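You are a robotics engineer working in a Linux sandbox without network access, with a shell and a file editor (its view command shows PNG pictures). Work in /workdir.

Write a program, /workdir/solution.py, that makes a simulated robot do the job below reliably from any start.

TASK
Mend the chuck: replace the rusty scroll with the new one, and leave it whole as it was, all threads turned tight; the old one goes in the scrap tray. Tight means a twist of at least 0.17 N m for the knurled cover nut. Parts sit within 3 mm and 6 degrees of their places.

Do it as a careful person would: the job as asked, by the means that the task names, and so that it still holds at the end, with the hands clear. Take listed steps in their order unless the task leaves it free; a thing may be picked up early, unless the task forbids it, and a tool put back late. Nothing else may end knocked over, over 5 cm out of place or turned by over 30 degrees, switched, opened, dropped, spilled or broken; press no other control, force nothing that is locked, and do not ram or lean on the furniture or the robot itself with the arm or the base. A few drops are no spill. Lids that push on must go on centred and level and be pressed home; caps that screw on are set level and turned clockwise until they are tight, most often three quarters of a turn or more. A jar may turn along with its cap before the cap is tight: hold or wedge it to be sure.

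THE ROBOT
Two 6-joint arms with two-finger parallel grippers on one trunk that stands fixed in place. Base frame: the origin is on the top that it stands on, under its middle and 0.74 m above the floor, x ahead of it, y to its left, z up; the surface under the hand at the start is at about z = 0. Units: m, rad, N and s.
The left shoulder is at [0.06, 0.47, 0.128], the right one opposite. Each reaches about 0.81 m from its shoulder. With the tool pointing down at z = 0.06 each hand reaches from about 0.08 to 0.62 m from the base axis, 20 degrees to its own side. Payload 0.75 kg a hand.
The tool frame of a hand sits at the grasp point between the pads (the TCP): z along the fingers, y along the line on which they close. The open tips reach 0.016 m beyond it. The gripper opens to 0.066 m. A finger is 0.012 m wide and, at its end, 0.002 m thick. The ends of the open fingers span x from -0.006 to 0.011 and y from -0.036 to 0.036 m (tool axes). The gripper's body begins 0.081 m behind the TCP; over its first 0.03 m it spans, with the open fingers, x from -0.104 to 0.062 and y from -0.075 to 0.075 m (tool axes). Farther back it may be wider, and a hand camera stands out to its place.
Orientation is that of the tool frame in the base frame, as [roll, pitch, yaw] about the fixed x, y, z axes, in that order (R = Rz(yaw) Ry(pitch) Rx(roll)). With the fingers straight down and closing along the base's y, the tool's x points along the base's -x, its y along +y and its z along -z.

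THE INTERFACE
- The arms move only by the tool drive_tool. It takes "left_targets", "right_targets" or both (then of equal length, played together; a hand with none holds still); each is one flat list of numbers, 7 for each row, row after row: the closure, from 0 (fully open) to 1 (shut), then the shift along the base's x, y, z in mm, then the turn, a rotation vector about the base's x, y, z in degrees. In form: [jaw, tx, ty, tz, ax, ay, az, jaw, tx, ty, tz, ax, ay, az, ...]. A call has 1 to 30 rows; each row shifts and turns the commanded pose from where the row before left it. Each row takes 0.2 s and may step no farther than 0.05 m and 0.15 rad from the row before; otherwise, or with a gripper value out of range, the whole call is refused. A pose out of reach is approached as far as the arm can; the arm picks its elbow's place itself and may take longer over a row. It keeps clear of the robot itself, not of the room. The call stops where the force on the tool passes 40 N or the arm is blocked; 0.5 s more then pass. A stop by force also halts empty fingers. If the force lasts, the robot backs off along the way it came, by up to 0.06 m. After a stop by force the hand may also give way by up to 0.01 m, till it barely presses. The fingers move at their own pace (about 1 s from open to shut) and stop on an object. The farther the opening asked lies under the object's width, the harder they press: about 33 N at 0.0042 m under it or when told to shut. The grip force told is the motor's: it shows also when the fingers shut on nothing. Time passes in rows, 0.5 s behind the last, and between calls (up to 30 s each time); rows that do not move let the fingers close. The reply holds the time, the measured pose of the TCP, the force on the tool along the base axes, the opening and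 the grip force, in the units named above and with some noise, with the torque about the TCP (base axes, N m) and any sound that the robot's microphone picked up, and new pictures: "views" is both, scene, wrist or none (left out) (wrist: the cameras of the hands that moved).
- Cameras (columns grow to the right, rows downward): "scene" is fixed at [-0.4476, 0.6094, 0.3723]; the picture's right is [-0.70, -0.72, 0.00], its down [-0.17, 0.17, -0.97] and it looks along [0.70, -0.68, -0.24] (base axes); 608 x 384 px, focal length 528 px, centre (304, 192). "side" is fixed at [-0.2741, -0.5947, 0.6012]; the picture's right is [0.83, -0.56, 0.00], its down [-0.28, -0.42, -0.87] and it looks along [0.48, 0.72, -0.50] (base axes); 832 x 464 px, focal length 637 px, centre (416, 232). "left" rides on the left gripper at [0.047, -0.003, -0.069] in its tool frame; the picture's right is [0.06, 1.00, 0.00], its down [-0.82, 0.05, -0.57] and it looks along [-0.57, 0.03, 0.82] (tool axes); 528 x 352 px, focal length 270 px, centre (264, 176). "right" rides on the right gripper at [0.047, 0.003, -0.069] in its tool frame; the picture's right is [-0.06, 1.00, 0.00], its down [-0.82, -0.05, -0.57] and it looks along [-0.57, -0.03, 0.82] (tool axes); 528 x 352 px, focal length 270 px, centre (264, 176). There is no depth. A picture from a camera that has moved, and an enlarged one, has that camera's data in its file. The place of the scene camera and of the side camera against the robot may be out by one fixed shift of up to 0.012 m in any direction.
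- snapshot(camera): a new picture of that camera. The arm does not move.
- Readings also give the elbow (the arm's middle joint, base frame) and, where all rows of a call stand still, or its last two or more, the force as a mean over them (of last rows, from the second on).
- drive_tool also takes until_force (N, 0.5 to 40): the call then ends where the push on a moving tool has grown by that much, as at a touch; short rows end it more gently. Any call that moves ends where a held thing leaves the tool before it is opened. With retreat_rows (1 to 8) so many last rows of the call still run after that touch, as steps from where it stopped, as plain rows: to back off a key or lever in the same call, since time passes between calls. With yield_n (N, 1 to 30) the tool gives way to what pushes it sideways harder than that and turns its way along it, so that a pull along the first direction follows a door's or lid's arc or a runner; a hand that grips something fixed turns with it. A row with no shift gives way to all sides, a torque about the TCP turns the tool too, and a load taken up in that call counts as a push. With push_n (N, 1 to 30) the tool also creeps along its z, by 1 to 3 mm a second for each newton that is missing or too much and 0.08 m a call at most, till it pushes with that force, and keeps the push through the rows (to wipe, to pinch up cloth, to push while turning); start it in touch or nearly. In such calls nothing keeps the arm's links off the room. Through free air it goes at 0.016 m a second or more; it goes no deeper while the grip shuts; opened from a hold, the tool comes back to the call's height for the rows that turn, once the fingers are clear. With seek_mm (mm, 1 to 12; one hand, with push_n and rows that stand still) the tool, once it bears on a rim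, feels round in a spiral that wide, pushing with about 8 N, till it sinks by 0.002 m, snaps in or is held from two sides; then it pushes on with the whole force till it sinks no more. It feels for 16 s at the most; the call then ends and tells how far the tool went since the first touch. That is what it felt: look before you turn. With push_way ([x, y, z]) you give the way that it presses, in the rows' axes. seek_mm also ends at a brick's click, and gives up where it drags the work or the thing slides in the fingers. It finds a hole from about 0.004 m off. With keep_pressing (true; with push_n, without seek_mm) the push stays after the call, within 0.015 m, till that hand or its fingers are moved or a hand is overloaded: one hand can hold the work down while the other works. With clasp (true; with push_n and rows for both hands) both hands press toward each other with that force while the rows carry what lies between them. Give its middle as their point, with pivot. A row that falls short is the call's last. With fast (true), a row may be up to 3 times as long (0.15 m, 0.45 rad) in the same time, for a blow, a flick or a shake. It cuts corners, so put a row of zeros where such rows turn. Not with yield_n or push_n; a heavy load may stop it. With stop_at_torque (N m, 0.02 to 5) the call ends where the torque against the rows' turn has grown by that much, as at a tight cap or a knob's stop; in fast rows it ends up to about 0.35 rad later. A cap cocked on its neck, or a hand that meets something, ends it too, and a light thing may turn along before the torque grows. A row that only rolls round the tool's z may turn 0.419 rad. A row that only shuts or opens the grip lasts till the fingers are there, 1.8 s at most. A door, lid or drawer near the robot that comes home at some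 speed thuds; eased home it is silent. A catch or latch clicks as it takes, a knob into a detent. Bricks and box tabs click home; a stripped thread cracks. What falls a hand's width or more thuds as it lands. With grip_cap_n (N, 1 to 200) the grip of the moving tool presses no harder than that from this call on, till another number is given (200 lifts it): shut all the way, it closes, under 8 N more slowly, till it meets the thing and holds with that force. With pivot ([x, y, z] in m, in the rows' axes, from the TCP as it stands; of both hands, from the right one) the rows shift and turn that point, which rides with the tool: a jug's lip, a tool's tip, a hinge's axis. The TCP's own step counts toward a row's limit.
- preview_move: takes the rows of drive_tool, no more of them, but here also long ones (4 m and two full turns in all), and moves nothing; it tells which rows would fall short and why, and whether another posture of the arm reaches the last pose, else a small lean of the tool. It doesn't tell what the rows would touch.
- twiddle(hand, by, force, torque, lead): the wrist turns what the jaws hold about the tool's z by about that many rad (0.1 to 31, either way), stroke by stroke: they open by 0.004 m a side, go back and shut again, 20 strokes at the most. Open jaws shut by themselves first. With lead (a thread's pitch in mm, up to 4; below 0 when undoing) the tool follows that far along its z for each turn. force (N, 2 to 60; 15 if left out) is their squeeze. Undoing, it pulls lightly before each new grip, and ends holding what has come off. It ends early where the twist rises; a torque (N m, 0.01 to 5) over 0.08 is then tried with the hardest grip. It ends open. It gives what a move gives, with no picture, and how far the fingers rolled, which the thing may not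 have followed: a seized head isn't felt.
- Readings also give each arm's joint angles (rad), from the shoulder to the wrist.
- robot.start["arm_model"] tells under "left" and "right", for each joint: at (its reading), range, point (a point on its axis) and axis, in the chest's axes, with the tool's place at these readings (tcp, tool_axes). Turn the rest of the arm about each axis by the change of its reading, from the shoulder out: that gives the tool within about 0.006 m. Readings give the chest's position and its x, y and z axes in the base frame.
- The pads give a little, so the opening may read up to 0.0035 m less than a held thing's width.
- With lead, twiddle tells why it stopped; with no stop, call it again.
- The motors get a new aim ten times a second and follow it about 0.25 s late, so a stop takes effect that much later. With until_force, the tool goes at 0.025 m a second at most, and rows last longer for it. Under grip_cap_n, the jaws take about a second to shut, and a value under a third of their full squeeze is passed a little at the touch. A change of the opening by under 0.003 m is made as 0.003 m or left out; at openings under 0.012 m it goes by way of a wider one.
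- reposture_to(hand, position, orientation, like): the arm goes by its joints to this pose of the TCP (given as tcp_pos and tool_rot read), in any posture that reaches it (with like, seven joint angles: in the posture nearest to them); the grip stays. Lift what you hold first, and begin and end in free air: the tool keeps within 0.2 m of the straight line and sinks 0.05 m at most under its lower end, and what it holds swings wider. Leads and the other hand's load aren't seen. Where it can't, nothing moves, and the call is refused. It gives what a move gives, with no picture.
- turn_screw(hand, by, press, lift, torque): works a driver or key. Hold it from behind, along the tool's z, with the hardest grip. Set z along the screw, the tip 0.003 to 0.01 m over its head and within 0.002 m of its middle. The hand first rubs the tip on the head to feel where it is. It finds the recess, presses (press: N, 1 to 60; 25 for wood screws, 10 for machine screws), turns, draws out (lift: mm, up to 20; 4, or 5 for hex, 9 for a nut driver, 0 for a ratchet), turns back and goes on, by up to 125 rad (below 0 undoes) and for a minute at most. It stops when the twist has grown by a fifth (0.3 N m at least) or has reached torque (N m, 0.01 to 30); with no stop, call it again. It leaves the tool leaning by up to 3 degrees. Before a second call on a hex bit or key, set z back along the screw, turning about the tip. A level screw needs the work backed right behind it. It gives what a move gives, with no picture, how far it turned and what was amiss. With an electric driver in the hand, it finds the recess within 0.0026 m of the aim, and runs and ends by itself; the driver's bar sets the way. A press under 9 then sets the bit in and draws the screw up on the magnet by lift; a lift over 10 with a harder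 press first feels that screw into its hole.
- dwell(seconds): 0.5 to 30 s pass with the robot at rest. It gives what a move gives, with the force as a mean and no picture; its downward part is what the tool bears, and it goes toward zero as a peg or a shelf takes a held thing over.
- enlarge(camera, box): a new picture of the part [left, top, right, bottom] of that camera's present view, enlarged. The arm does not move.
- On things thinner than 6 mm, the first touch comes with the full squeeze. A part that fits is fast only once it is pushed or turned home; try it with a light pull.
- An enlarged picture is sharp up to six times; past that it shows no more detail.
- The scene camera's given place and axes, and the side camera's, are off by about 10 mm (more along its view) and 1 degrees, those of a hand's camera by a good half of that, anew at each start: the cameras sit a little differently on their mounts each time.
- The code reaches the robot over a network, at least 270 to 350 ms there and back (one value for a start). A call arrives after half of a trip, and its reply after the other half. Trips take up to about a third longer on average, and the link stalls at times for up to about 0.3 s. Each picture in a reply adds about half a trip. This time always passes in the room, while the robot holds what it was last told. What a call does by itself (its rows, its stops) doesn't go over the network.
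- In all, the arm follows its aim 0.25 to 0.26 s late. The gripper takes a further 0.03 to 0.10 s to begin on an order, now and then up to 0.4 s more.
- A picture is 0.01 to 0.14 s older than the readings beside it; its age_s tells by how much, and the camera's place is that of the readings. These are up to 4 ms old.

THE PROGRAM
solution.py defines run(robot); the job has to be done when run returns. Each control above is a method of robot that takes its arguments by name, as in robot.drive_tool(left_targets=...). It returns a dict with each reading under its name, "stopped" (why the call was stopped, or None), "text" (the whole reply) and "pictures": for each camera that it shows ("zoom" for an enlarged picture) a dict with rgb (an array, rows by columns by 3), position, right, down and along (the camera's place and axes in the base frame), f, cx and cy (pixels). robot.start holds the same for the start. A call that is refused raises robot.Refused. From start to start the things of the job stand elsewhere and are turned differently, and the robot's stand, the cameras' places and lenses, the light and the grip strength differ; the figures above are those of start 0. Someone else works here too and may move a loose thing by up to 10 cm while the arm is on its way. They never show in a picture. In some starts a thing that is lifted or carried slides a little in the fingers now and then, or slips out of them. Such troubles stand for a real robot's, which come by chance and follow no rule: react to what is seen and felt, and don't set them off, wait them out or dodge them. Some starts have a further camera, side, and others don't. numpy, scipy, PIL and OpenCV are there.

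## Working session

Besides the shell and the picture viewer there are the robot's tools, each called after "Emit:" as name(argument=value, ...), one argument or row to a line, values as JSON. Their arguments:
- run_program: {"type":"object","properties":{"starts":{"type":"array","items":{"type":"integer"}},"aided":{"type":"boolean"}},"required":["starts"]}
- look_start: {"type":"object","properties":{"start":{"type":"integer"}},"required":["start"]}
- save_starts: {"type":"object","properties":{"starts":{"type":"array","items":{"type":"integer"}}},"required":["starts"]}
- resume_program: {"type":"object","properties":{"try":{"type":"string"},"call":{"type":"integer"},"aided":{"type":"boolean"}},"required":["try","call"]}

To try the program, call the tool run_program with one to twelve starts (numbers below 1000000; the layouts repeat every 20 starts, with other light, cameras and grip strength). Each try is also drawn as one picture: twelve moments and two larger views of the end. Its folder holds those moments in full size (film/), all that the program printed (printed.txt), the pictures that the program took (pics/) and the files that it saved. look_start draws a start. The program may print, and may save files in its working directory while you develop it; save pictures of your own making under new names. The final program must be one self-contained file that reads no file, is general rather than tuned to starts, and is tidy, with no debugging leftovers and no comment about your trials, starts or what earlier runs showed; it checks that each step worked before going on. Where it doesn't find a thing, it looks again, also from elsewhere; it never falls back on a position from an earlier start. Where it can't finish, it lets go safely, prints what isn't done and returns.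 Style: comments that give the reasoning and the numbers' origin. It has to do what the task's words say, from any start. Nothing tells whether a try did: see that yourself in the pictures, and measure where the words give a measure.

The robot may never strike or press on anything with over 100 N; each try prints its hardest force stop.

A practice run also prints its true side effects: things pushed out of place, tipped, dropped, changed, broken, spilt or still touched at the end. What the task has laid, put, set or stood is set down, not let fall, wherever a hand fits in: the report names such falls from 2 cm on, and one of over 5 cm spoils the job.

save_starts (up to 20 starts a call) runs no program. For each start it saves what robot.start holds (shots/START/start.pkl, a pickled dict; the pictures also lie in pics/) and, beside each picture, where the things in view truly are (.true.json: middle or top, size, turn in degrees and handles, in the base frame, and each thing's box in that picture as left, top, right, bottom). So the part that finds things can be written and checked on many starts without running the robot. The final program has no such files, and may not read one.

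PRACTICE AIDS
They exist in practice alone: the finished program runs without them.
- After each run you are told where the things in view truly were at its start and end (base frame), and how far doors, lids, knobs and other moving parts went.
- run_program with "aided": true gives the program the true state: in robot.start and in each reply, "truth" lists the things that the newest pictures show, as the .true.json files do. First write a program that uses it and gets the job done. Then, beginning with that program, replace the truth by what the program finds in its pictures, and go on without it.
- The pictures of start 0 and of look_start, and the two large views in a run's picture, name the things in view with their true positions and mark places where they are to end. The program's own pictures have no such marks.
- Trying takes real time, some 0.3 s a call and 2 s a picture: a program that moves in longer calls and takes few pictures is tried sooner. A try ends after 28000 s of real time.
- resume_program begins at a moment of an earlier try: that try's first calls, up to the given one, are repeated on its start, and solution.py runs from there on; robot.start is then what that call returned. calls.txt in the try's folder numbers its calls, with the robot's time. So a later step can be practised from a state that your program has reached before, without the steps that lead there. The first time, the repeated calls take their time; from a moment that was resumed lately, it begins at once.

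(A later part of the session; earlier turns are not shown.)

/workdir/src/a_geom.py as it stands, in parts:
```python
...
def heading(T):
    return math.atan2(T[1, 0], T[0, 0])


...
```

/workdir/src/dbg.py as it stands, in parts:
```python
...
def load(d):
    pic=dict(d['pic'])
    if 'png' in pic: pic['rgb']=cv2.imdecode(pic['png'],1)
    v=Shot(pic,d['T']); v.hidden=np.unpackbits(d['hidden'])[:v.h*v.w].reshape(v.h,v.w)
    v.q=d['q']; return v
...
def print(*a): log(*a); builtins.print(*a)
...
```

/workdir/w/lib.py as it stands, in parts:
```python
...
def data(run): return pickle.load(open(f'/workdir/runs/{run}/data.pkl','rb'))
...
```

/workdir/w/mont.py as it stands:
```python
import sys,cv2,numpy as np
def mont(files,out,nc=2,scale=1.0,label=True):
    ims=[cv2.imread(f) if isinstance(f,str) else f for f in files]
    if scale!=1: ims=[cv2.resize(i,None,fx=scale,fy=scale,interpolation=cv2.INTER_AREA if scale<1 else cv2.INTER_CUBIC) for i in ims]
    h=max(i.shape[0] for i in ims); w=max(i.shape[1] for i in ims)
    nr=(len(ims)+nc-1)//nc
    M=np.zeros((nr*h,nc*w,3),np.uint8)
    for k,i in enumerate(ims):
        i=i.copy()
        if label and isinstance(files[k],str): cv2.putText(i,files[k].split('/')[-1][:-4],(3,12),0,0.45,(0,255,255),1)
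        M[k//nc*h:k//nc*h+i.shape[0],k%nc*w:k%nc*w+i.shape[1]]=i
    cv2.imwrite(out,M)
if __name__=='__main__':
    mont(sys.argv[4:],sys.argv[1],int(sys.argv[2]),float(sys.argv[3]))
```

```bash
cd /workdir && cat src/f_job.py
```

```text
LOOKOUTS = [(0.17, -0.2, 90), (0.14, -0.25, 0), (0.22, -0.33, -40), (0.3, -0.42, 110), (0.22, -0.25, 190)]


class Job:
    def __init__(self, robot):
        self.right, self.left = Hand(robot, 'right'), Hand(robot, 'left')
        self.table = Table()
        self.chuck = self.tray = None
        self.parts = []

    def steps(self):
        three = range(3)
        return [('find the chuck and the new scroll', self.survey),
                ('find the scrap tray', self.survey_left),
                *[(f'take off nut {i + 1}', lambda i=i: self.take_off_nut(self.nuts[i])) for i in three],
                ('take off the cover', lambda: self.carry(self.right, self.cover, self.park)),
                *[(f'take out pinion {i + 1}', lambda i=i: self.carry(self.right, self.pinions[i], self.park))
                  for i in three],
                ('put the rusty scroll in the tray', self.scrap),
                ('fit the new scroll', lambda: self.carry(self.right, self.new, self.insert)),
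                *[(f'fit pinion {i + 1}', lambda i=i: self.carry(self.right, self.pinions[i], self.insert))
                  for i in three],
                ('fit the cover', lambda: self.carry(self.right, self.cover, self.insert)),
                *[(f'screw on nut {i + 1}', lambda i=i: self.put_on_nut(self.nuts[i])) for i in three]]

    # Keeping clear

    def heights(self, without=None):
        things = [((0, 0), 0.06, 0.13), ((-0.1, 0), 0.06, 0.4)]
        things += [(hand.shoulder, 0.09, 0.2) for hand in (self.right, self.left)]
        if self.chuck is not None:
            things += [(self.chuck[:3, 3], 0.118, 0.01), (self.chuck[:3, 3], 0.066, STUD_TOP)]
        if self.tray is not None:
            things.append((self.tray, 0.108, 0.032))
        things += [(p.pose[:3, 3], p.kind.radius, p.pose[2, 3] + p.kind.top)
                   for p in self.parts if p.pose is not None and p is not without]
        return self.table.heights(things)

    def intrusion(self, heights, T, points):
        """How far the tool must rise from pose T for these points of it to clear the heights."""
        points = apply(T, points)
        return (heights[self.table.index(points)] - points[:, 2]).max()

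    def travel(self, hand, target):
        """Go to the target, or as low over it as is clear. The way is kept low, so that a part that slips
        out does not fall far, and rises only where something stands."""
        heights = ndimage.maximum_filter(self.heights(hand.load), 7)
        points = hand_points(hand.width)
        if hand.load:
            points = np.vstack([points, apply(hand.held, hand.load.hull())])
        poses = [hand.tool] + [hand.tool_at(q, hand.errors) for q in hand.path_to([target], 0.015)]
        low = min(poses[0][2, 3], target[2, 3])
        for T in poses[1:-1]:
            arm = (T[:3, 3] - hand.shoulder) * [1, 1, 0]
            T[:3, 3] = hand.shoulder + arm * max(1, 0.19 / norm(arm)) + UP * low
        need = np.array([T[2, 3] + max(0, self.intrusion(heights, T, points) + 0.016) for T in poses])
        need[1:-1] = ndimage.maximum_filter1d(need, 3)[1:-1]
        need = np.minimum(np.maximum.accumulate(need), np.maximum.accumulate(need[::-1])[::-1])
        way = []
        for i, T in enumerate(poses):
            for z in (need[i], need[min(i + 1, len(need) - 1)]):
                pose = shifted(T, UP * (max(z, need[i]) - T[2, 3]))
                if not way or norm(gap(way[-1], pose)) > 0.001:
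                    way.append(pose)
        way = [T if T[2, 3] < 0.12 or hand.reaches(T) or (leant := hand.within_reach(T, T[:3, 3])) is None else leant
               for T in way]
        for _ in range(2):
            stopped = hand.move(*way, rest=1)
            if norm(gap(hand.tool, way[-1])[:3]) < 0.02:
                return
            way = way[int(np.argmin([norm(gap(hand.tool, T)) for T in way])):]
            if stopped:
                self.rise(hand, 0.03)
                way = [shifted(T, UP * 0.03) for T in way[:-1]] + way[-1:]
        raise GiveUp(f'the {hand.side} arm is held up on its way')

    def rise(self, hand, by):
        hand.move(shifted(hand.tool, UP * by))

    def go_high(self, hand, x, y, yaw):
        """Go to a place above everything on the table, leaning outward if need be."""
        T = downward([x, y, 0.3], yaw)
        T = hand.within_reach(T, T[:3, 3])
        if T is None:
            return False
        first = shifted(hand.tool, UP * max(0, 0.29 - hand.tool[2, 3]))
        first = hand.within_reach(first, first[:3, 3])
        hand.move(*([] if first is None else [first]), T, step=0.03, rest=2)
        return True

    def withdraw(self, hand):
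        x, y, _ = hand.shoulder
        self.go_high(hand, x + 0.2, y * 0.8, 0)

    # Looking

    def survey(self):
        hand = self.right
        self.withdraw(self.left)
        shots = []
        for x, y, yaw in LOOKOUTS:
            if not self.go_high(hand, x, y, math.radians(yaw)):
                continue
            if len(hand.finger_sightings) < 3:
                hand.set_jaws((0.066, 0.04, 0.02)[len(hand.finger_sightings)])
                hand.sight_fingers()
                hand.set_jaws(0.066)
            shots.append(hand.look())
            self.sight_chuck(hand, shots[-1], closed_chuck())
        if self.chuck is None:
            raise GiveUp('the chuck is not in sight')
        self.chuck[:2, 3] -= hand.errors[12:14]
        hand.errors[12:14] = 0
        shots += self.calibrate(hand, [(0, 0.22, 0), (70, 0.21, 0), (150, 0.21, 0), (90, 0.19, -12), (110, 0.17, 0)])

        def part(name, kind, colour, place, yaw=0.0):
            seat = self.chuck @ upright(place, yaw)
            return Part(name, kind, colour, seat, seat)
        self.nuts = [part('nut', NUT, 'steel', s + UP * 0.092) for s in STUDS]
        self.cover = part('cover', COVER, 'green', UP * 0.088)
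        self.pinions = [part('pinion', PINION, 'black', 0.0555 * level(a) + UP * 0.077, a + np.pi) for a in SLOT_ANGLES]
        self.old = part('rusty scroll', SCROLL, 'rust', UP * 0.0555)
        self.new = Part('new scroll', SCROLL, 'steel', self.old.seat)
        self.parts = [*self.nuts, self.cover, *self.pinions, self.old, self.new]
        for shot in shots:
            shot.T = hand.tool_at(shot.q, hand.errors) @ hand.mount
            self.table.note(shot)
        if not any(self.follow_up(hand, self.new, shot) for shot in shots):
            self.find(hand, self.new)

    def survey_left(self):
        hand = self.left
        self.withdraw(self.right)
        c = self.chuck[:3, 3]
        yaw = hand.outward(c)
        for width in (0.066, 0.04, 0.02):
            hand.set_jaws(width)
            hand.sight_fingers()
        hand.set_jaws(0.066)
        self.go_high(hand, *(c - 0.18 * level(yaw))[:2], yaw)
        self.sight_chuck(hand, hand.look(), closed_chuck())
        yaw = math.degrees(yaw)
        self.calibrate(hand, [(yaw, 0.22, 0), (yaw + 70, 0.21, 0), (yaw - 60, 0.2, 0), (yaw, 0.17, 0)])
        self.find_tray()
        self.withdraw(hand)

    def sight_chuck(self, hand, shot, shape):
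        """Look for the chuck in the shot and, if it is there, calibrate the arm by it."""
        if len(hand.sightings) > 1:
            priors = [self.chuck]
        else:
            yaws = np.radians(np.arange(0, 360, 15)) if self.chuck is None else [heading(self.chuck)]
            priors = [upright(p, yaw) for p in self.table.blobs(shot, 'green', 0.092, *COVER.blob)[:4] for yaw in yaws]
        spread = np.array([0.02] * 3 + [0.08] * 3)
        fits = [Fit([shot], shape, T, spread, COARSE) for T in priors]
        if not fits:
            return False
        fit = best_fit([shot], shape, max(fits, key=lambda f: f.hits).T, spread / 2, COARSE)
        if fit.score < 0.7 or fit.points < 150 or tilt(fit.T) > 0.25 or abs(fit.T[2, 3]) > 0.06:
            return False
        if self.chuck is None:
            self.chuck = upright(fit.T[:3, 3] * [1, 1, 0], heading(fit.T))
        hand.add_sighting(shot, fit, self.chuck)
        return True

    def calibrate(self, hand, views):
        """Sight the chuck from close above it, at these yaws, heights and leans."""
        c, shots = self.chuck[:3, 3], []
        for yaw, z, lean in views:
            yaw = math.radians(yaw)
            T = hand.within_reach(downward(c - 0.03 * level(yaw) + UP * z, yaw, math.radians(lean)), c + UP * 0.09)
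            if T is not None:
                hand.move(shifted(T, UP * max(0, hand.tool[2, 3] - T[2, 3]) / 2), T, step=0.03, rest=2)
                shots.append(hand.look())
                self.sight_chuck(hand, shots[-1], closed_chuck())
        if len(hand.sightings) < 3:
            raise GiveUp(f'the {hand.side} camera does not make out the chuck')
        return shots

    def find_tray(self):
        hand = self.left
        c = self.chuck[:3, 3]
        places = [] if self.tray is None else [(*self.tray[:2], hand.outward(c))]
        places += [(c[0], c[1] + 0.3, -np.pi / 2), (c[0], c[1] + 0.2, 0), (0.3, 0.3, np.pi / 2), (0.3, 0.45, 0)]
        for x, y, yaw in places:
            for _ in range(2):
                if not self.go_high(hand, *(np.array([x, y, 0]) - 0.06 * level(yaw))[:2], yaw):
                    break
                shot = hand.look()
                self.table.note(shot)
                found = self.table.blobs(shot, 'red', 0.024, 0.07, 0.085)
                if not found:
                    break
                if norm(found[0][:2] - (x, y)) < 0.04:
                    self.tray = found[0]
                    return
                x, y = found[0][:2]
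        raise GiveUp('the scrap tray is not in sight')

    def find(self, hand, part):
        """Measure where the part is: at its last known place, else near it, else anywhere on the table."""
        views = []
        if part.pose is not None:
            if self.inspect(hand, part, part.pose):
                return
            p, yaw = part.pose[:3, 3], heading(hand.tool) + np.pi
            views = [(*(p - 0.08 * level(yaw + a))[:2], yaw + a) for a in (0, 2.1, -2.1)]
            part.pose = None
        for x, y, yaw in views + [(x, y, math.radians(yaw)) for x, y, yaw in LOOKOUTS]:
            hand.set_jaws(0.066)
            if self.go_high(hand, x, y, yaw):
                shot = hand.look()
                self.table.note(shot)
                if self.follow_up(hand, part, shot):
                    return
        raise GiveUp(f'the {part.name} is not in sight')

    def follow_up(self, hand, part, shot):
        """Inspect each spot in the shot that has the part's colour and size and is no other known thing."""
        k = part.kind
        heights = self.heights(part)
        for p in self.table.blobs(shot, part.colour, 0.012, *k.blob):
            if heights[self.table.index(p)] > 2 * k.radius or any(
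                    other is not part and other.pose is not None and norm(other.pose[:2, 3] - p[:2]) < other.kind.radius
                    for other in self.parts):
                continue
            yaws = {PINION: np.arange(0, 360, 20), COVER: np.arange(0, 120, 10)}.get(k, [0])
            fits = [Fit([shot], k.outline, part.lying(p, math.radians(a)), [0.006] * 3 + [0.01, 0.01, 0.2], MEDIUM)
                    for a in yaws]
            fit = max(fits, key=lambda f: f.hits)
            if fit.score > 0.68 and fit.points > 50 and self.inspect(hand, part, part.lying(fit.T[:3, 3], heading(fit.T))):
                return True
        return False

    def inspect(self, hand, part, guess):
        """Hover over the guessed pose and fit the part's outline; on success the part's pose is set."""
        k, before = part.kind, part.pose
        part.pose = guess
        for _ in range(2):
            T = self.grasp(hand, part)
            if T is None:
                break
            hand.set_jaws(k.opening)
            self.travel(hand, shifted(T, UP * 0.045))
            shot = hand.look()
            spread = np.array([0.005, 0.005, 0.003, 0.015, 0.015, 0.1 if k in (PINION, COVER) else 0.001])
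            fit = best_fit([shot], k.outline, part.pose, spread, COARSE, tries=8, enough=0.8)
            if fit.score < 0.6 or fit.points < 40:
                break
            moved = norm(gap(part.pose, fit.T)[:3])
            part.pose = fit.T
            if moved < 0.008:
                return True
        part.pose = before
        return False

    def measure_held(self, hand):
        """Fit the part in the fingers. The pads fix it along y and about x; it may slide otherwise."""
        k = hand.load.kind
        shot = hand.look([132, 88, 396, 264] if k in (NUT, PINION) else None)
        shot.T = hand.mount
        spread = np.array([0.002, 0.0004, 0.003, 0.01, 0.04, 0.08 if k is COVER else 0.005])
        fits = [Fit([shot], k.outline, shifted(hand.held, UP * slide), spread, COARSE) for slide in (0, 0.004, 0.008)]
        fit = max(fits, key=lambda f: f.score + 0.08 * (f is fits[0]))
        if fit.score > 0.45:
            hand.held = fit.T

    # Handling

    def grasp(self, hand, part):
        """The tool's pose for taking the part: within reach, clear of its neighbours, with little turning."""
        k, pose = part.kind, part.pose
        if k is PINION:
            yaws = [0]
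        elif k is COVER:
            yaws = sorted(STUD_ANGLES, key=lambda a: abs(wrap(heading(part.seat) + a - hand.outward(part.seat[:3, 3]))))
        else:
            best = hand.outward(part.seat[:3, 3]) - heading(pose)
            yaws = best + np.radians(sorted(range(-120, 121, 20), key=abs))
        heights = ndimage.maximum_filter(self.heights(part), 3)
        points = hand_points(k.opening)[2:] if pose[2, 3] < 0.04 else None
        choices = []
        for i, yaw in enumerate(yaws):
            T = pose @ part.grasp(yaw)
            T = hand.within_reach(T, T[:3, 3], 0.35)
            if T is None:
                continue
            above = hand.within_reach(shifted(T, UP * 0.06), T[:3, 3] + UP * 0.06, 0.35)
            if above is not None:
                T = rigid(above[:3, :3], T[:3, 3])
            blocked = 0 if points is None else max(0, self.intrusion(heights, T, points[points[:, 2] < 0]))
            choices.append((blocked, i, T))
            if blocked == 0:
                break
        return min(choices)[2] if choices else None

    def carry(self, hand, part, deliver):
        """Pick the part up and deliver it; where it slips out or does not go home, find it and begin again."""
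        for _ in range(8):
            try:
                if hand.load is None:
                    self.pick(hand, part)
                if deliver(hand, part):
                    return
            except Slipped:
                self.after_slip(hand, part)
        raise GiveUp(f'the {part.name} would not go to its place')

    def after_slip(self, hand, part):
        print(f'The {part.name} slipped out.')
        if hand.load:
            T = hand.tool @ hand.held
            over = norm(T[:2, 3] - part.seat[:2, 3]) < 0.01
            part.pose = part.seat.copy() if over else part.lying(T[:3, 3], heading(T))
        hand.set_jaws(part.kind.opening)
        self.rise(hand, 0.03)

    def pick(self, hand, part):
        if part.pose is part.seat:
            hand.set_jaws(part.kind.opening)
            self.travel(hand, shifted(self.grasp(hand, part), UP * 0.04))
            if hand is self.left:
                self.sight_chuck(hand, hand.look(), open_chuck)
        else:
            self.find(hand, part)
        if not hand.descend(self.grasp(hand, part)):
            raise Slipped
        hand.set_jaws(0)
        if not hand.holds(part):
            raise Slipped
        self.take_up(hand, part)
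        if not self.lift(hand):
            raise Slipped

    def take_up(self, hand, part):
        hand.load, hand.held = part, inv(hand.tool) @ part.pose
        hand.held[1, 3] = 0

    def lift(self, hand):
        """Draw the part straight up till it is free; False if it is stuck."""
        part, T = hand.load, hand.tool
        seated = norm(part.pose[:3, 3] - part.seat[:3, 3]) < 0.01
        height = 0.022 + part.kind.clear * seated
        for z in [*np.arange(0.004, height - 0.003, 0.007), height]:
            if hand.move(shifted(T, UP * z)) or hand.force[2] < -26:
                hand.touch(shifted(T, -UP * 0.004))
                hand.load = None
                return False
        self.measure_held(hand)
        return True

    def release(self, hand):
        part = hand.load
        part.pose = hand.tool @ hand.held
        hand.set_jaws(part.kind.opening)
        self.rise(hand, 0.035)

    def set_down(self, hand, rest):
        """Lower the part to this pose and let go; False if it met something too early."""
        self.travel(hand, shifted(rest @ inv(hand.held), UP * 0.025))
        self.measure_held(hand)
        T = rest @ inv(hand.held)
        if hand.descend(shifted(T, UP * 0.008)):
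            hand.touch(shifted(T, -UP * 0.009))
            if hand.tool[2, 3] < T[2, 3] + 0.006:
                self.release(hand)
                return True
        self.rise(hand, 0.03)
        return False

    def free_spot(self, hand, part):
        """The nearest pose on bare table with room for the part and for the hand that takes it up again."""
        k, table, now = part.kind, self.table, hand.tool @ hand.held
        heights = self.heights(part)
        bare = ndimage.binary_closing(table.bare, iterations=2) & (heights < 0.02) & ~table.disc(self.chuck[:3, 3], 0.11)
        for other in self.parts:
            if other is not part and other.pose is not None:
                bare &= ~table.disc(other.pose[:3, 3], other.kind.radius)
        room = ndimage.distance_transform_edt(bare) * table.CELL
        arm = table.cells - hand.shoulder
        good = (room > k.radius + 0.028) & (norm(arm, axis=2) > 0.21) & (norm(arm, axis=2) < 0.52)
        good &= (table.cells[..., 0] > 0.03) & (arm[..., 0] > -arm[..., 1] * 2)
        spots = table.cells[::2, ::2][good[::2, ::2]]
        heights = ndimage.maximum_filter(heights, 7)
        points = hand_points(k.opening)
        points = points[points[:, 2] < -0.02]
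        for p in spots[np.argsort(norm(spots - now[:3, 3], axis=1))]:
            for a in sorted(range(-90, 91, 30), key=abs):
                rest = part.lying(p, heading(now) + math.radians(a))
                T = rest @ inv(hand.held)
                if self.intrusion(heights, T, points) < -0.005 and hand.reaches(T):
                    return rest
        raise GiveUp(f'there is no room to put the {part.name} down')

    def park(self, hand, part):
        rest = self.free_spot(hand, part)
        if not self.set_down(hand, rest):
            self.table.bare &= ~self.table.disc(rest[:3, 3], part.kind.radius + 0.02)
            return False
        part.pose = part.lying(part.pose[:3, 3], heading(part.pose))
        return True

    def scrap(self):
        self.withdraw(self.right)
        self.find_tray()
        self.carry(self.left, self.old, self.put_in_tray)
        self.withdraw(self.left)

    def put_in_tray(self, hand, part):
        return self.set_down(hand, upright(self.tray + UP * 0.004, heading(hand.tool @ hand.held)))

    def home(self, hand):
        """The tool's pose that puts the held part on its seat."""
        part = hand.load
        seat = part.seat
        if part.kind in (SCROLL, NUT):
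            wish = hand.outward(seat[:3, 3]) + (START_ROLL if part.kind is NUT else 0)
            seat = upright(seat[:3, 3], wish - heading(hand.tool) - np.pi + heading(hand.tool @ hand.held))
        elif part.kind is COVER:
            turns = [seat @ upright([0, 0, 0], a) for a in SLOT_ANGLES]
            seat = next((T for T in turns if hand.reaches(T @ inv(hand.held))), seat)
        return seat @ inv(hand.held)

    def enter(self, hand, part):
        """Put the held part into its seat (a nut: on its thread) and keep hold; False if it stays high."""
        k = part.kind
        stop = UP * (THREAD if k is NUT else 0)
        self.travel(hand, shifted(self.home(hand), stop + UP * (k.clear + 0.02)))
        self.measure_held(hand)
        T = shifted(self.home(hand), stop)
        above = shifted(T, UP * (k.clear + 0.004))
        if hand.descend(above):
            hand.settle(above, 0.0005)
            hand.touch(shifted(T, -UP * 0.006))
            if hand.tool[2, 3] > T[2, 3] + 0.002 and k is not PINION:
                hand.drive([np.zeros(6)] * 10, push_n=6 if k is NUT else 10, seek_mm=3 if k is NUT else 4)
                hand.touch(shifted(T, -UP * 0.006), 3)
            self.measure_held(hand)
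            miss = (hand.tool @ hand.held)[:3, 3] - part.seat[:3, 3] - stop
            if norm(miss[:2]) < 0.003 and miss[2] < 0.0022:
                return True
        part.pose = part.seat.copy()
        hand.move(shifted(T, UP * (k.clear + 0.012)), step=0.005)
        return False

    def insert(self, hand, part):
        if not self.enter(hand, part):
            return False
        self.release(hand)
        return True

    # Nuts

    def regrip(self, nut, height, roll):
        """Let go of the nut, turn the wrist to this angle above it and grip it again; height is over its seat."""
        hand = self.right

        def pose(above):
            return downward(nut.seat[:3, 3] + UP * (height + NUT.grip[2] + above), heading(hand.tool) + np.pi)
        hand.set_jaws(NUT.opening)
        for _ in range(3):
            hand.move(pose(0.003), pose(0.026))
            hand.roll(roll - hand.q[5])
            if hand.descend(pose(0)):
                hand.set_jaws(0)
                if hand.holds(nut):
                    return
                hand.set_jaws(NUT.opening)
        raise GiveUp('a nut is not on its stud where it should be')

    def stroke(self, nut, turned, angle, **options):
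        """Grip the nut, which stands so many rad off its seat, and turn it; tells the new angle and if it stopped."""
        hand = self.right
        self.regrip(nut, min(turned * PITCH, THREAD), -math.copysign(START_ROLL, angle))
        before = hand.q[5]
        stopped = hand.roll(angle, **options)
        return turned - (hand.q[5] - before), stopped

    def take_off_nut(self, nut):
        hand = self.right
        hand.set_jaws(NUT.opening)
        self.travel(hand, shifted(self.grasp(hand, nut), UP * 0.035))
        turned, tight = 0.0, True
        for _ in range(16):
            if tight:
                turned, tight = self.stroke(nut, turned, -0.5, step=0.1)[0], False
                continue
            turned, tight = self.stroke(nut, turned, -2 * START_ROLL, stop_at_torque=0.15)
            if tight:
                turned = 0.0
            elif turned * PITCH > THREAD + 0.0001:
                nut.pose = shifted(nut.seat, UP * THREAD)
                self.take_up(hand, nut)
                try:
                    if not self.lift(hand):
                        continue
                except Slipped:
                    self.after_slip(hand, nut)
                return self.carry(hand, nut, self.park)
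        raise GiveUp('a nut does not come off')

    def put_on_nut(self, nut):
        hand = self.right
        for _ in range(3):
            self.carry(hand, nut, self.enter)
            hand.load, nut.pose = None, nut.seat
            drag = self.run_down(nut)
            if drag is not None:
                return self.tighten(nut, drag)
            self.take_off_nut(nut)
        raise GiveUp('a nut does not take its thread')

    def run_down(self, nut):
        """Turn the nut till it bears. Gives the wrist's own friction, or None if the nut did not stop at its seat."""
        hand = self.right
        before = hand.q[5]
        stopped = hand.roll(START_ROLL - before, stop_at_torque=0.12)
        turned, drags = THREAD / PITCH - (hand.q[5] - before), []
        for _ in range(11):
            step = 0.38 if turned > 2 * START_ROLL + 1 else 0.13
            turned, stopped = self.stroke(nut, turned, 2 * START_ROLL, step=step, stop_at_torque=0.12)
            if not stopped:
                drags.append(hand.torque[2])
            elif turned < np.pi:
                return np.median(drags)
        return None

    def tighten(self, nut, drag):
        hand, twists = self.right, []
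        for _ in range(4):
            self.regrip(nut, 0, 0)
            for _ in range(9):
                hand.roll(0.05)
                twists.append(hand.torque[2] - drag)
            twist = sorted(twists)[-2]
            if twist > 0.25:
                break
        hand.set_jaws(NUT.opening)
        self.rise(hand, 0.035)
        if twist < 0.17:
            raise GiveUp('a nut does not come tight')


START_ROLL = 2.8
THREAD = 0.006
PITCH = 0.001 / (2 * np.pi)


def run(robot):
    job = Job(robot)
    steps = job.steps()
    try:
        while steps:
            steps[0][1]()
            steps.pop(0)
    except GiveUp as reason:
        print(f'Stopped, as {reason}. Not done:', '; '.join(name for name, _ in steps))
    job.withdraw(job.right)
```

```bash
cd /workdir && cat w/ed.py w/v.py w/lib.py w/sum.sh; cat w/x_drop.py; ls runs | tail -8; ls runs/030_start8 | head -30
```

```text
def sub(f,a,b,n=1):
    f='/workdir/src/'+f
    s=open(f).read(); assert s.count(a)>=1,(f,a); open(f,'w').write(s.replace(a,b,n))
def between(f,a,b,new):
    """replace from the start of a up to (not including) b"""
    f='/workdir/src/'+f
    s=open(f).read(); i=s.index(a); j=s.index(b,i+1) if b else len(s); open(f,'w').write(s[:i]+new+s[j:])
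exec(open('/workdir/w/lib.py').read())
import re
D,kw=data(sys.argv[1]); ims=[]
for i,d in enumerate(D):
    if re.fullmatch(sys.argv[2],d['tag']) or str(i) in sys.argv[2].split(','):
        v=load(d); im=draw(v,KINDS[d['part']].outline,d['fit']) if 'fit' in d and 'part' in d else np.ascontiguousarray(v.rgb[...,::-1])
        im=cv2.resize(im,(528,352),interpolation=cv2.INTER_AREA); cv2.putText(im,'%d %s %.0f'%(i,d['tag'],d.get('t',0)),(3,16),0,0.6,(0,255,255),2); ims.append(im)
mont(ims,'/workdir/w/a.png',int(sys.argv[3]),float(sys.argv[4]))
import sys,glob; sys.path.insert(0,'/workdir/w')
from mont import mont
for f in sorted(glob.glob('/workdir/src/[a-f]_*.py'))+['/workdir/src/dbg.py']: exec(compile(open(f).read(),f,'exec'))
def data(run): return pickle.load(open(f'/workdir/runs/{run}/data.pkl','rb'))
KINDS={'nut':NUT,'cover':COVER,'pinion':PINION,'new scroll':SCROLL,'rusty scroll':SCROLL}
#!/bin/bash
# usage: sum.sh 029
for d in /workdir/runs/$1_*; do echo "--- $(basename $d)"; grep -E 'FAIL|STOP stop|STUCK|HEARD|slipped|GIVEUP|CRASH|DONE|The ' $d/log.txt | grep -v 'sight_chuck FAIL' | cut -c1-${2:-150}; done
RESUME='029_start8/cp_11.pkl'
def drop(job,part,x,y,z,lean=0.0):
    h=job.right; job.pick(h,part)
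    T=downward([x,y,z],h.outward(np.array([x,y,0])) if part.kind is NUT else heading(h.tool)+np.pi,lean)
    job.travel(h,T); h.set_jaws(0.066); h.robot.dwell(seconds=3); part.pose=None
    log('dropped',part.name)
    for a in (0,2.1,-2.1):
        yaw=1.6+a
        if job.go_high(h,*(np.array([x,y,0])-0.08*level(yaw))[:2],yaw): h.look()
    log([(t['centre'],t['yaw'],t['tilt']) for t in STATE['truth'] if part.name in t['name']])
def close_looks(job):
    h=job.right; job.go_high(h,0.17,-0.2,1.57); h.look(); seen={tuple(t['centre']):t for t in STATE['truth'] if 'nut' in t['name'] or 'pinion' in t['name']}
    job.go_high(h,0.22,-0.25,3.3); h.look(); seen.update({tuple(t['centre']):t for t in STATE['truth'] if 'nut' in t['name'] or 'pinion' in t['name']})
    for c,t in seen.items():
        c=np.array(c)+job.chuck[:3,3]-[0.17,-0.05,0]
        for a in (0,1.0,-1.0):
            T=downward(c+UP*0.06,h.outward(c)+a)
            if h.reaches(T): job.travel(h,T); h.look()
def steps(self):
    c=self.chuck[:3,3]
    S=[lambda:drop(self,self.nuts[0],0.3,-0.2,0.14,0.6),lambda:drop(self,self.nuts[1],c[0]+0.035,c[1]-0.068,0.14),lambda:drop(self,self.nuts[2],0.33,-0.42,0.13,-0.5),
       lambda:drop(self,self.pinions[0],c[0]+0.02,c[1]+0.02,0.135),lambda:drop(self,self.pinions[1],c[0]-0.04,c[1]-0.075,0.135),lambda:drop(self,self.pinions[2],0.25,-0.3,0.13),lambda:close_looks(self)]
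    return [('x',None)]*11+[('drop',s) for s in S]
Job.steps=steps
029_start14
029_start15
029_start17
029_start3
029_start5
029_start8
029_start9
030_start8
calls.txt
cp_11.pkl
cp_12.pkl
cp_13.pkl
cp_14.pkl
cp_15.pkl
cp_16.pkl
cp_17.pkl
data.pkl
film
film.png
log.txt
pics
printed.txt
solution.py
```

```bash
cd /workdir && cat runs/030_start8/log.txt | cut -c1-200 | tail -60
```

```text
    0 #0  == 11 drop cp call 584
  995 #587  inspect nut ok pic0 s0.81/104 [353.4 -86.5 -3.0 y28 t0.1] true [329 -75   8] y52 t0 d[ 0.8  0.1 -3. ]
 1007 #599   measure_held pic1 s0.60/75 rel [ 0.9  0.  16.1] 1.5 [354.1 -87.1 22.3 y28 t1.5] true [330 -74  31] y52 t0
 1015 #601  HEARD thud
 1019 #602  dropped nut
 1038 #609  [([0.245, -0.182, 0.008], 80.0, 0), ([0.291, -0.175, 0.008], 16.0, 0), ([0.042, -0.143, 0.008], 81.0, 0)]
 1038 #609  == 12 drop cp call 609
 1048 #613  inspect nut ok pic5 s0.82/104 [63.4 -143.6 0.5 y58 t0.1] true [  42 -143    8] y81 t0 d[-0.1 -0.7  0.5]
 1061 #625   measure_held pic6 s0.66/74 rel [ 1.4  0.  16.9] -0.7 [62.5 -144.7 23.2 y58 t0.5] true [  41 -145   30] y81 t0
 1074 #628  dropped nut
 1092 #635  [([0.246, -0.183, 0.008], 80.0, 0), ([0.291, -0.175, 0.008], 16.0, 0), ([0.254, -0.184, 0.024], -172.0, 0)]
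 1092 #635  == 13 drop cp call 635
 1103 #639  inspect nut FAIL pic10 s0.54/104 [264.7 -190.3 0.0 y57 t0.0] true [ 246 -183    8] y80 t0 d
 1122 #648  inspect nut ok pic13 s0.75/104 [273.6 -192.5 13.3 y-0 t0.5] true [ 254 -184   24] y-172 t0 d[ 4.5 -1.2 13.3]
 1135 #660   measure_held pic14 s0.56/75 rel [ 1.1 -0.1 18.3] -1.1 [274.0 -193.8 37.6 y-0 t0.8] true [ 254 -185   47] y-172 t0
 1143 #662  HEARD thud
 1147 #663  dropped nut
 1167 #670  [([0.246, -0.183, 0.008], 80.0, 0), ([0.291, -0.175, 0.008], 16.0, 0), ([0.268, -0.417, 0.008], 65.0, 180)]
 1167 #670  == 14 drop cp call 670
 1178 #674  inspect pinion FAIL pic18 s0.29/90 [335.0 -167.8 9.0 y118 t3.0] true [ 330 -149    9] y-156 t93 d
 1206 #685  inspect pinion ok pic21 s0.97/90 [350.8 -160.8 6.4 y111 t3.1] true [ 330 -149    9] y-156 t93 d[-2.5  1.1 -2.6]
 1222 #700   measure_held pic22 s0.76/58 rel [-16.8  -0.3   9. ] -0.0 [348.8 -161.9 30.3 y111 t2.7] true [ 328 -150   32] y-156 t93
 1234 #703  dropped pinion
 1253 #710  [([0.182, -0.019, 0.075], -109.0, 93), ([0.345, -0.231, 0.009], -142.0, 93), ([0.37, -0.313, 0.009], 45.0, 93)]
 1253 #710  == 15 drop cp call 710
 1268 #717  inspect pinion ok pic27 s0.97/90 [362.2 -243.8 6.4 y-55 t2.7] true [ 345 -231    9] y-142 t93 d[ 9.5  4.5 -2.6]
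 1281 #729   measure_held pic28 s0.89/54 rel [-14.4   0.    9.1] -2.9 [360.9 -243.2 31.0 y-55 t0.2] true [ 344 -231   32] y-142 t93
 1289 #731  HEARD thud
 1293 #732  dropped pinion
 1315 #739  [([0.182, -0.019, 0.075], -109.0, 93), ([0.216, -0.176, 0.009], 8.0, 93), ([0.37, -0.313, 0.009], 45.0, 93)]
 1315 #739  == 16 drop cp call 739
 1328 #743  inspect pinion ok pic32 s0.96/90 [383.7 -326.3 6.9 y56 t2.8] true [ 370 -313    9] y45 t93 d[-0.7  0.8 -2.1]
 1342 #756   measure_held pic33 s0.72/57 rel [-15.3  -0.5  10.4] 0.3 [382.6 -325.5 29.8 y56 t3.1] true [ 368 -312   32] y17 t93
 1349 #758  HEARD thud
 1353 #759  dropped pinion
 1363 #763  [([0.182, -0.019, 0.075], -109.0, 93), ([0.216, -0.176, 0.009], 8.0, 93), ([0.244, -0.275, 0.009], -20.0, 93)]
 1363 #763  == 17 drop cp call 763
 1461 #804  DONE 312s real, 22 cpu
```

```bash
cd /workdir && python3 - <<'E'
exec(open('/workdir/w/lib.py').read())
D,kw=data('030_start8')
for i,d in enumerate(D):
    if d['tag']=='close_looks': print(i, d['tool'][:3,3].round(3), np.degrees(heading(d['tool'])).round())
E
python3 w/v.py 030_start8 close_looks 4 0.8
```

```text
36 [ 0.17  -0.197  0.3  ] -91.0
37 [ 0.219 -0.25   0.301] 10.0
38 [ 0.209 -0.025  0.136] -108.0
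39 [ 0.208 -0.026  0.132] -52.0
40 [ 0.208 -0.025  0.133] -165.0
41 [ 0.243 -0.179  0.073] -122.0
42 [ 0.241 -0.184  0.064] -65.0
43 [ 0.241 -0.183  0.07 ] -179.0
44 [ 0.272 -0.28   0.07 ] -138.0
45 [ 0.27  -0.282  0.068] -81.0
46 [ 0.268 -0.281  0.068] 165.0
47 [ 0.272 -0.19   0.069] -128.0
48 [ 0.274 -0.187  0.069] -70.0
49 [ 0.271 -0.187  0.072] 176.0
50 [ 0.315 -0.179  0.068] -132.0
51 [ 0.317 -0.18   0.067] -74.0
52 [ 0.319 -0.18   0.068] 171.0
53 [ 0.298 -0.422  0.071] -169.0
54 [ 0.292 -0.424  0.066] -112.0
55 [ 0.292 -0.421  0.07 ] 135.0
```

View /workdir/w/a.png

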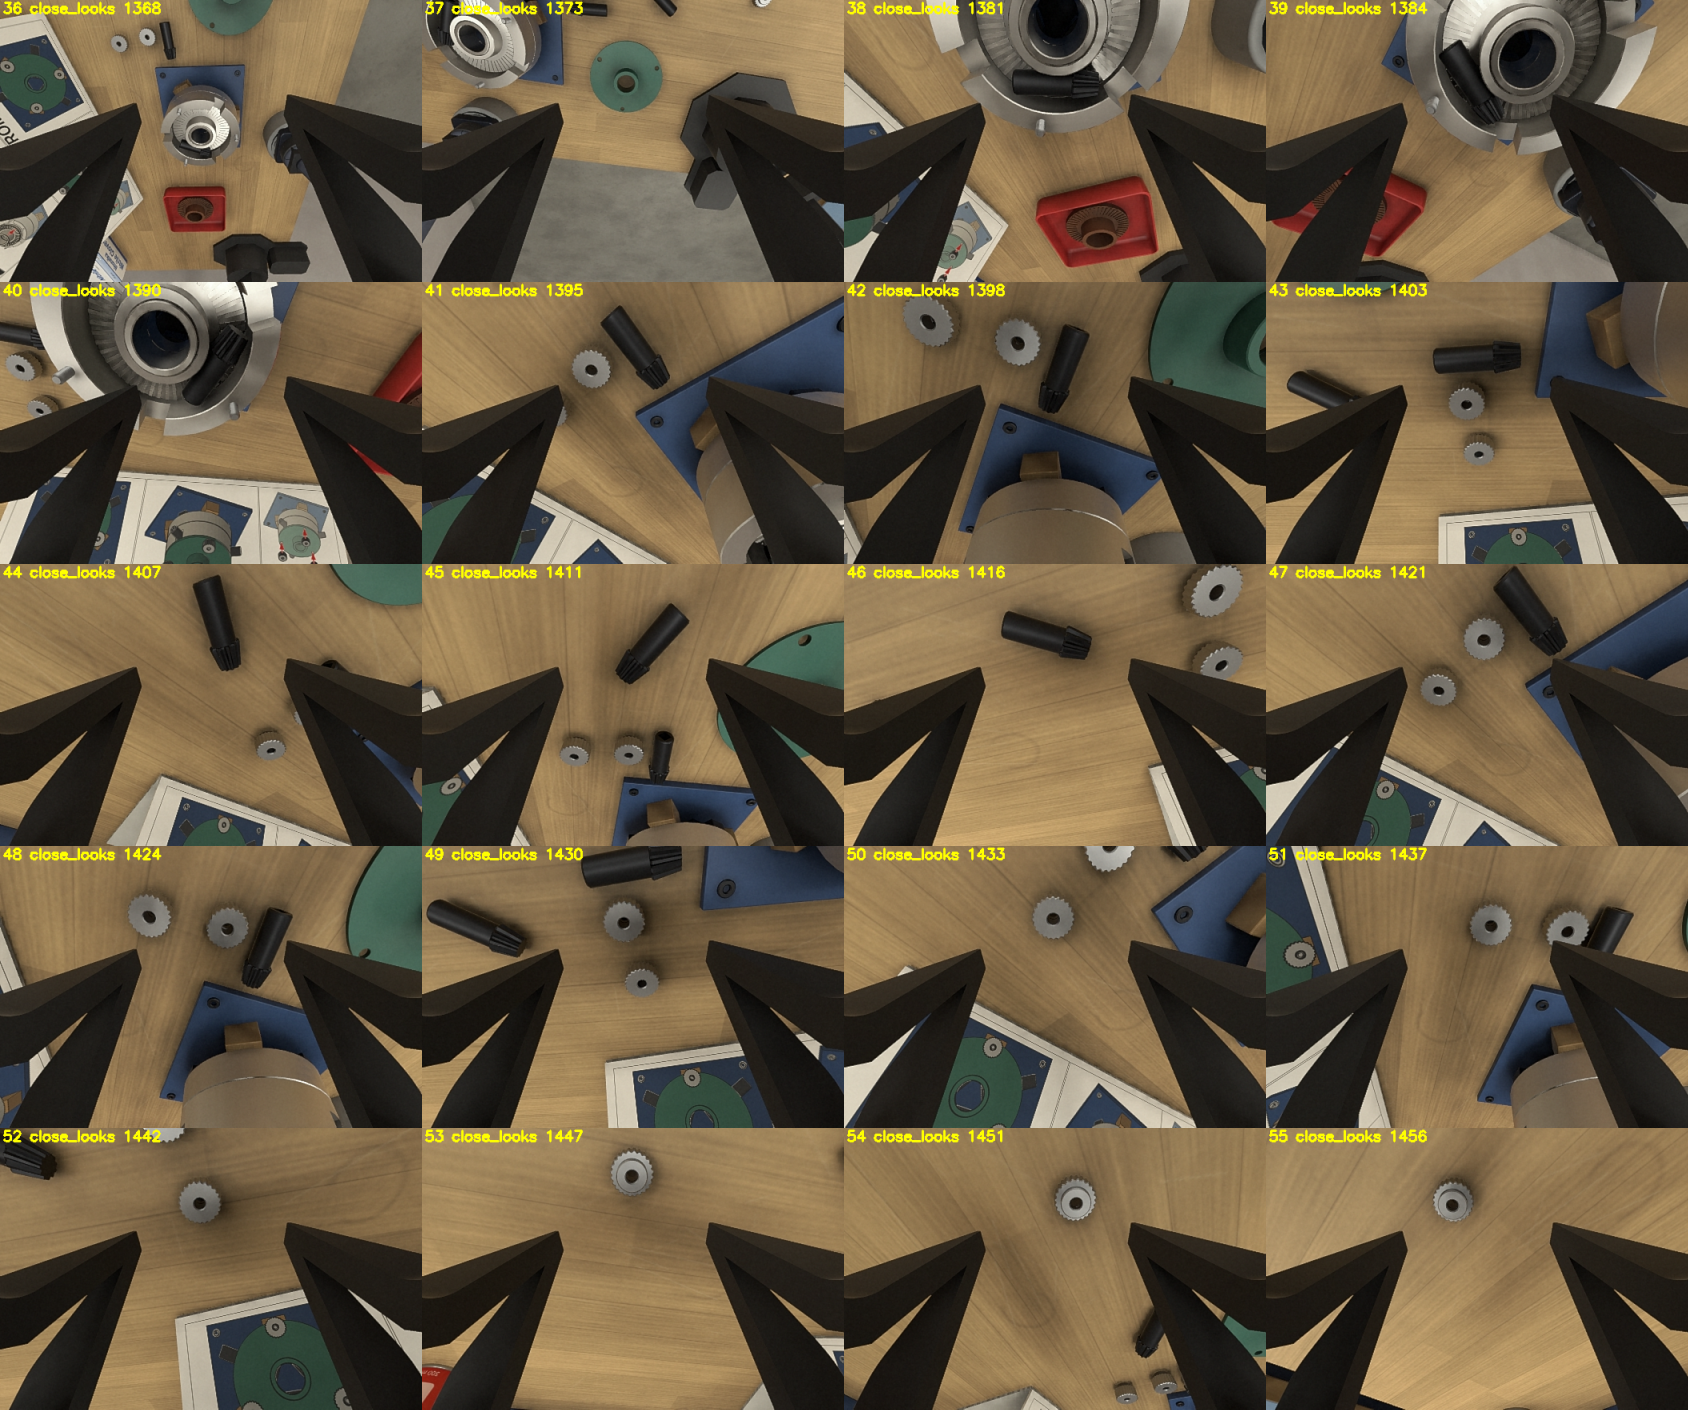

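```bash
cd /workdir && python3 - <<'E'
exec(open('/workdir/w/lib.py').read())
D,kw=data('030_start8')
ims=[]
for i,(u,v_) in ((53,(263,55)),(54,(290,88)),(55,(233,92)),(50,(262,90)),(52,(250,93)),(43,(250,150))):
    v=load(D[i]); im=v.rgb[max(0,v_-45):v_+45,u-45:u+45,::-1]
    ims.append(cv2.resize(im,(450,450),interpolation=cv2.INTER_CUBIC))
mont(ims,'/workdir/w/a.png',3,1)
E
```

```text
(no output)
```

View /workdir/w/a.png

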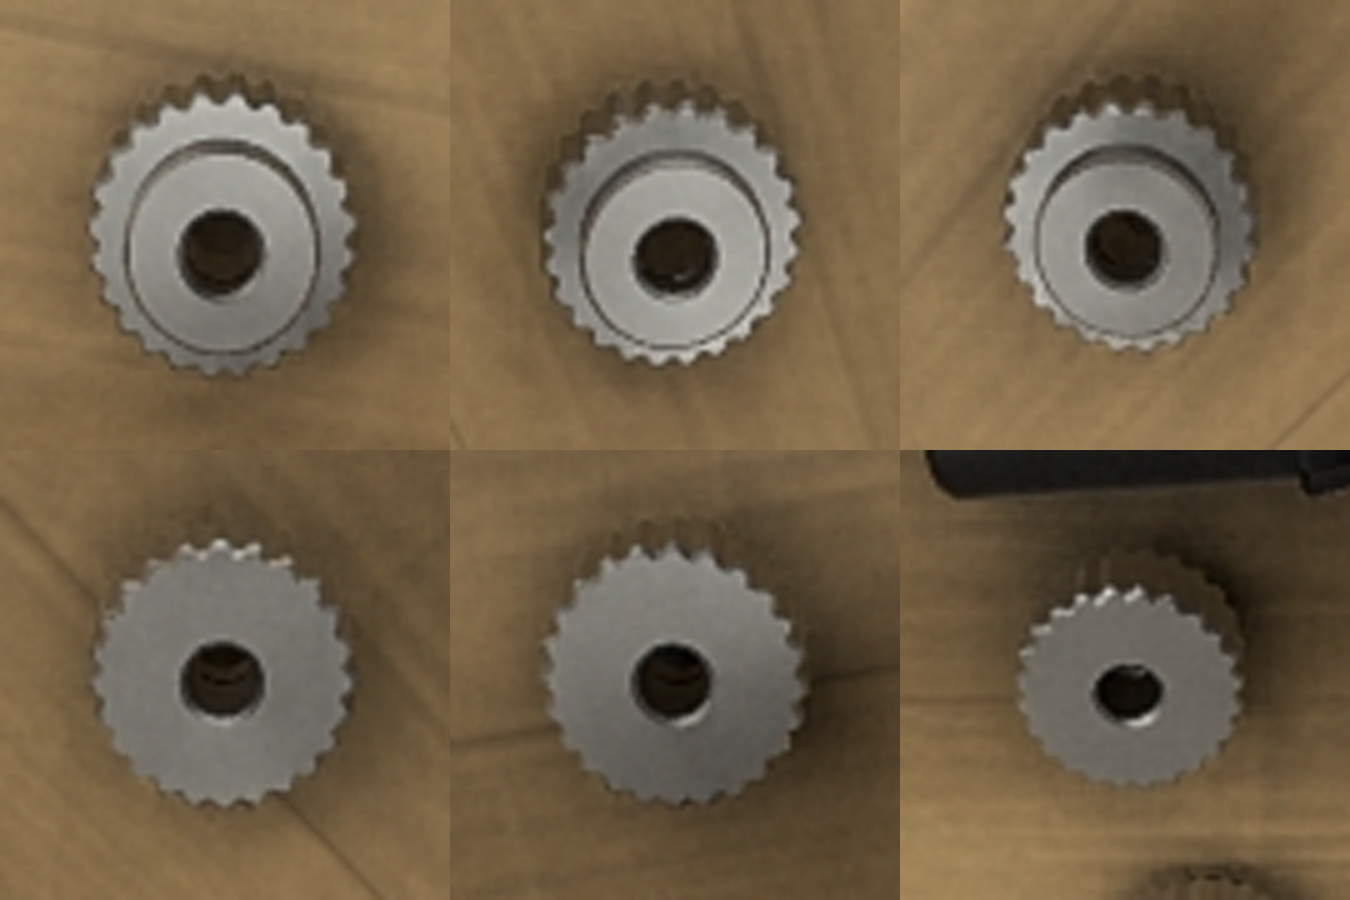

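```bash
cd /workdir && cat w/slides.py; python3 w/slides.py 029 | head -30; bash w/sum.sh 029 170 | grep -v DONE | head -70
```

```text
exec(open('/workdir/w/lib.py').read())
for f in sorted(glob.glob('/workdir/runs/%s_*'%sys.argv[1])):
    D,kw=data(f.split('/')[-1]); out=[]; prev=None
    for i,d in enumerate(D):
        if d['tag']=='measure_held' and 'fit' in d:
            T=d['fit']; tr=[t for t in d['truth'] if d['part'] in t['name'] and 'centre' in t]
            if not tr: continue
            t=min(tr,key=lambda t:norm(np.array(t['centre'])-T[:3,3])); k=KINDS[d['part']]
            rel=(d['tool'][2,3]-(t['centre'][2]-(k.top+k.bottom)/2)-k.grip[2])*1000
            out.append('%s%+.0f'%(d['part'][0] if d['part']!='new scroll' else 'S',rel))
    print(f.split('_')[-1],' '.join(out))
start0 n+2 n+3
start10 n-2 n-2 n-2 n-1 n-2 n-1 c-1 c+0 p+1 p-0 p-0 p+0 p-2 p-3 r-0 r+1 S-2 S-2 S-2 p-5 p-3 p-4 p-4 p-3 p-1 p-2 p-2 p-2 p-2 p-2 p-2 p-2 c+1 c+0 c-0 n-4 n-4 n-4 n+1 n+0 n+0 n-2 n-2 n-1
start11 n-1 n+1 n-0 n-0 n-0 n+1 c-4 c-1 p-3 p-3 p-4 p+2 p-1 p-0 r-0 r+2 S-1 S-2 S-3 p-3 p-2 p-3 p-2 p-1 p-3 p-3 p-3 p-3 p-3 p-3 p-4 p-1 p-2 p-3 c-0 c-1 c-1 n-3 n-3 n-3 n-3 n-3 n-3 n-1 n-1 n-1
start12 n-1 n-0 n-1 n+0 n-1 n+1 c-1 c+2 p-2
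start13 n-1 n+1 n-2 n-2 n-1 n-0 c-1 c+1 p+2 p+1 p-0 p-1 p-1 p-2 r-2 r-2 S-2 S-1 S-1 p-2 p-1 p-2 p-3 p-3 p-3 p-3 p-2 p-2 c+0 c+0 c+0 n-1 n-2 n-2 n-3 n-2 n-2 n-2 n-2 n-2
start14 n-2 n-2 n-2 n-1 n-1 n-2 c-1 c-2 p-3 p-2 p-1 p+1 p-2 p-3 r-2 r+0 S-1 S-1 S-0 p-3 p-2 p-2 p-3 p-1 p-2 p-2 p-2 p-3 p-2 p-2 c+0 c+0 c+1 n-1 n-0 n-1 n-3 n-3 n-2 n-2 n-1 n-1
start15 n-2 n-2 n+1 n+1 n-1 n-1 c-2 c-2 p-3 p-1 p-1 p-4 p-1 p-4 r+0 r+1 S-1 S-0 S-0 p-3 p-3 p-3 p-5 p-2 p-3 p-5 p-1 p-2 c-1 c-0 c-0 n-2 n-2 n-2 n+0 n-1 n-0 n-4 n-3 n-3
start17 n-3 n-1 n-1 n-0 n-1 n-0 c-2 c+1 p-2 p-2 p-0 p+3 p-1 p-3 r-0 r+1 S+1 S-1 S-2 S-1 S-1 p-3 p-3 p-4 p-2 p-5 p-5 p-4 p-1 p-2 c-0 c-1 c-2 n-2 n-3 n-3 n-1 n-1 n-1 n+1 n+0 n+0
start3 n+2 n+1 n+0 n+1 n-4 n-3 c-1 c-0 p-0 p-1 p-2 p-3 p-3 p-3 r-3 r-2 S-1 S-1 S-1 p-2 p-2 p-2 p-4 p-3 p-3 p-2 p-2 p-2 c-1 c+0 c-0 n+0 n+11 n+10 n-3 n-3 n-3 n-2 n-2 n-2
start5 n+0 n+0 n-1 n-1 n-1 n-1 c-1 c-2 p-1 p-1 p-2 p-1 p-1 p-2 r-0 r+1 S-0 S+0 S-0 p-2 p-2 p-2 p-2 p-3 p-3 p-4 p-2 p-3 c-1 c+0 c-0 n-2 n-2 n-2 n-1 n-1 n-1 n-1 n-1 n-1
start8 n-1 n-2 n-2 n-1 n-1 n-0 c-1 c-0 p-4 p-6 p-2 p-2 p+2 p-1 r-0 r+2 S-2 S-2 S-2 p-5 p-3 p-2 p-5 p-3 p-3 p-5 p-2 p-2 c+1 c+0 c-0 n-5 n-4 n-4 n-1 n-2 n-2 n-3 n-3 n-3
start9 n-2 n-1 n-1 n-0 n-1 n-1 c-0 c-0 p+1 p+0 p-2 p-2 p-0 p-0 r+1 r+3 S-1 S-1 S-1 p-3 p-3 p-3 p-3 p-3 p-3 p-2 p-2 p-3 p-3 p-3 c-1 c-0 c-0 n-0 n+0 n-0 n-0 n-2 n-3 n-3 n-3 n-1 n-2 n-1
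--- 029_start0
  231 #113   descend FAIL e[ 0.9  1.7  3.7  0.8 -0.2  0. ] F[0.5 0.8 2.4]
  489 #266  The nut slipped out.
  499 #271  inspect nut FAIL pic22 s0.39/104 [107.3 4.2 92.0 y3 t0.0] true [114   0 106] y23 t0 d
  557 #296  GIVEUP in 3 take off nut 2 : the nut is not in sight
--- 029_start10
  192 #87   descend FAIL e[-0.2  0.8  5.1  0.3 -0.2 -0.2] F[ -2.9 -12.7  -2.1]
 1119 #632  enter FAIL
 1205 #690  enter FAIL
--- 029_start11
 1125 #623   descend FAIL e[-3.2  0.7 -2.3 -0.2  0.2 -0. ] F[-2.6 -2.  -3.3]
 1127 #624  enter FAIL
 1215 #682  enter FAIL
 1227 #693   descend FAIL e[-1.3  0.3  3.8  0.1  0.1  0. ] F[ -1.2 -12.7  -3.1]
 1228 #694  enter FAIL
 1255 #713  enter FAIL
--- 029_start12
  807 #429  GIVEUP in 6 take out pinion 1 : there is no room to put the pinion down
--- 029_start13
--- 029_start14
  776 #414  descend FAIL e[-1.1  0.3 -4.1 -0.4  0.1  0.2] F[-0.6 -0.8 -4.3]
  776 #414  The pinion slipped out.
 1153 #651  enter FAIL
--- 029_start15
   87 #35  inspect new scroll FAIL pic10 s0.28/165 [237.9 -265.3 0.0 y0 t0.0] true [ 248 -330   16] y146 t0 d
   92 #38  inspect new scroll FAIL pic11 s0.29/160 [235.9 -265.6 0.0 y0 t0.0] true [ 248 -330   16] y146 t0 d
   96 #41  inspect new scroll FAIL pic12 s0.27/161 [235.9 -264.0 0.0 y-0 t0.0] true [ 248 -330   16] y146 t0 d
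  101 #44  inspect new scroll FAIL pic13 s0.29/166 [236.3 -264.8 0.0 y0 t0.0] true [ 248 -330   16] y146 t0 d
 1107 #606  inspect pinion FAIL pic59 s0.37/90 [144.1 -262.8 9.0 y-178 t3.0] true [ 153 -277    9] y94 t93 d
--- 029_start17
 1087 #601  enter FAIL
 1252 #701  inspect pinion FAIL pic66 s0.36/92 [419.1 -447.7 9.0 y-0 t3.0] true [ 413 -456    9] y84 t93 d
--- 029_start3
 1283 #727  inspect nut FAIL pic75 s0.07/104 [135.6 -151.4 0.0 y-59 t0.0] true [ 191 -110    8] y-38 t0 d
--- 029_start5
 1032 #590  inspect pinion FAIL pic53 s0.36/92 [170.3 -269.1 9.0 y179 t3.0] true [ 172 -277    9] y95 t93 d
--- 029_start8
--- 029_start9
 1182 #712  enter FAIL
 1311 #792  enter FAIL
```

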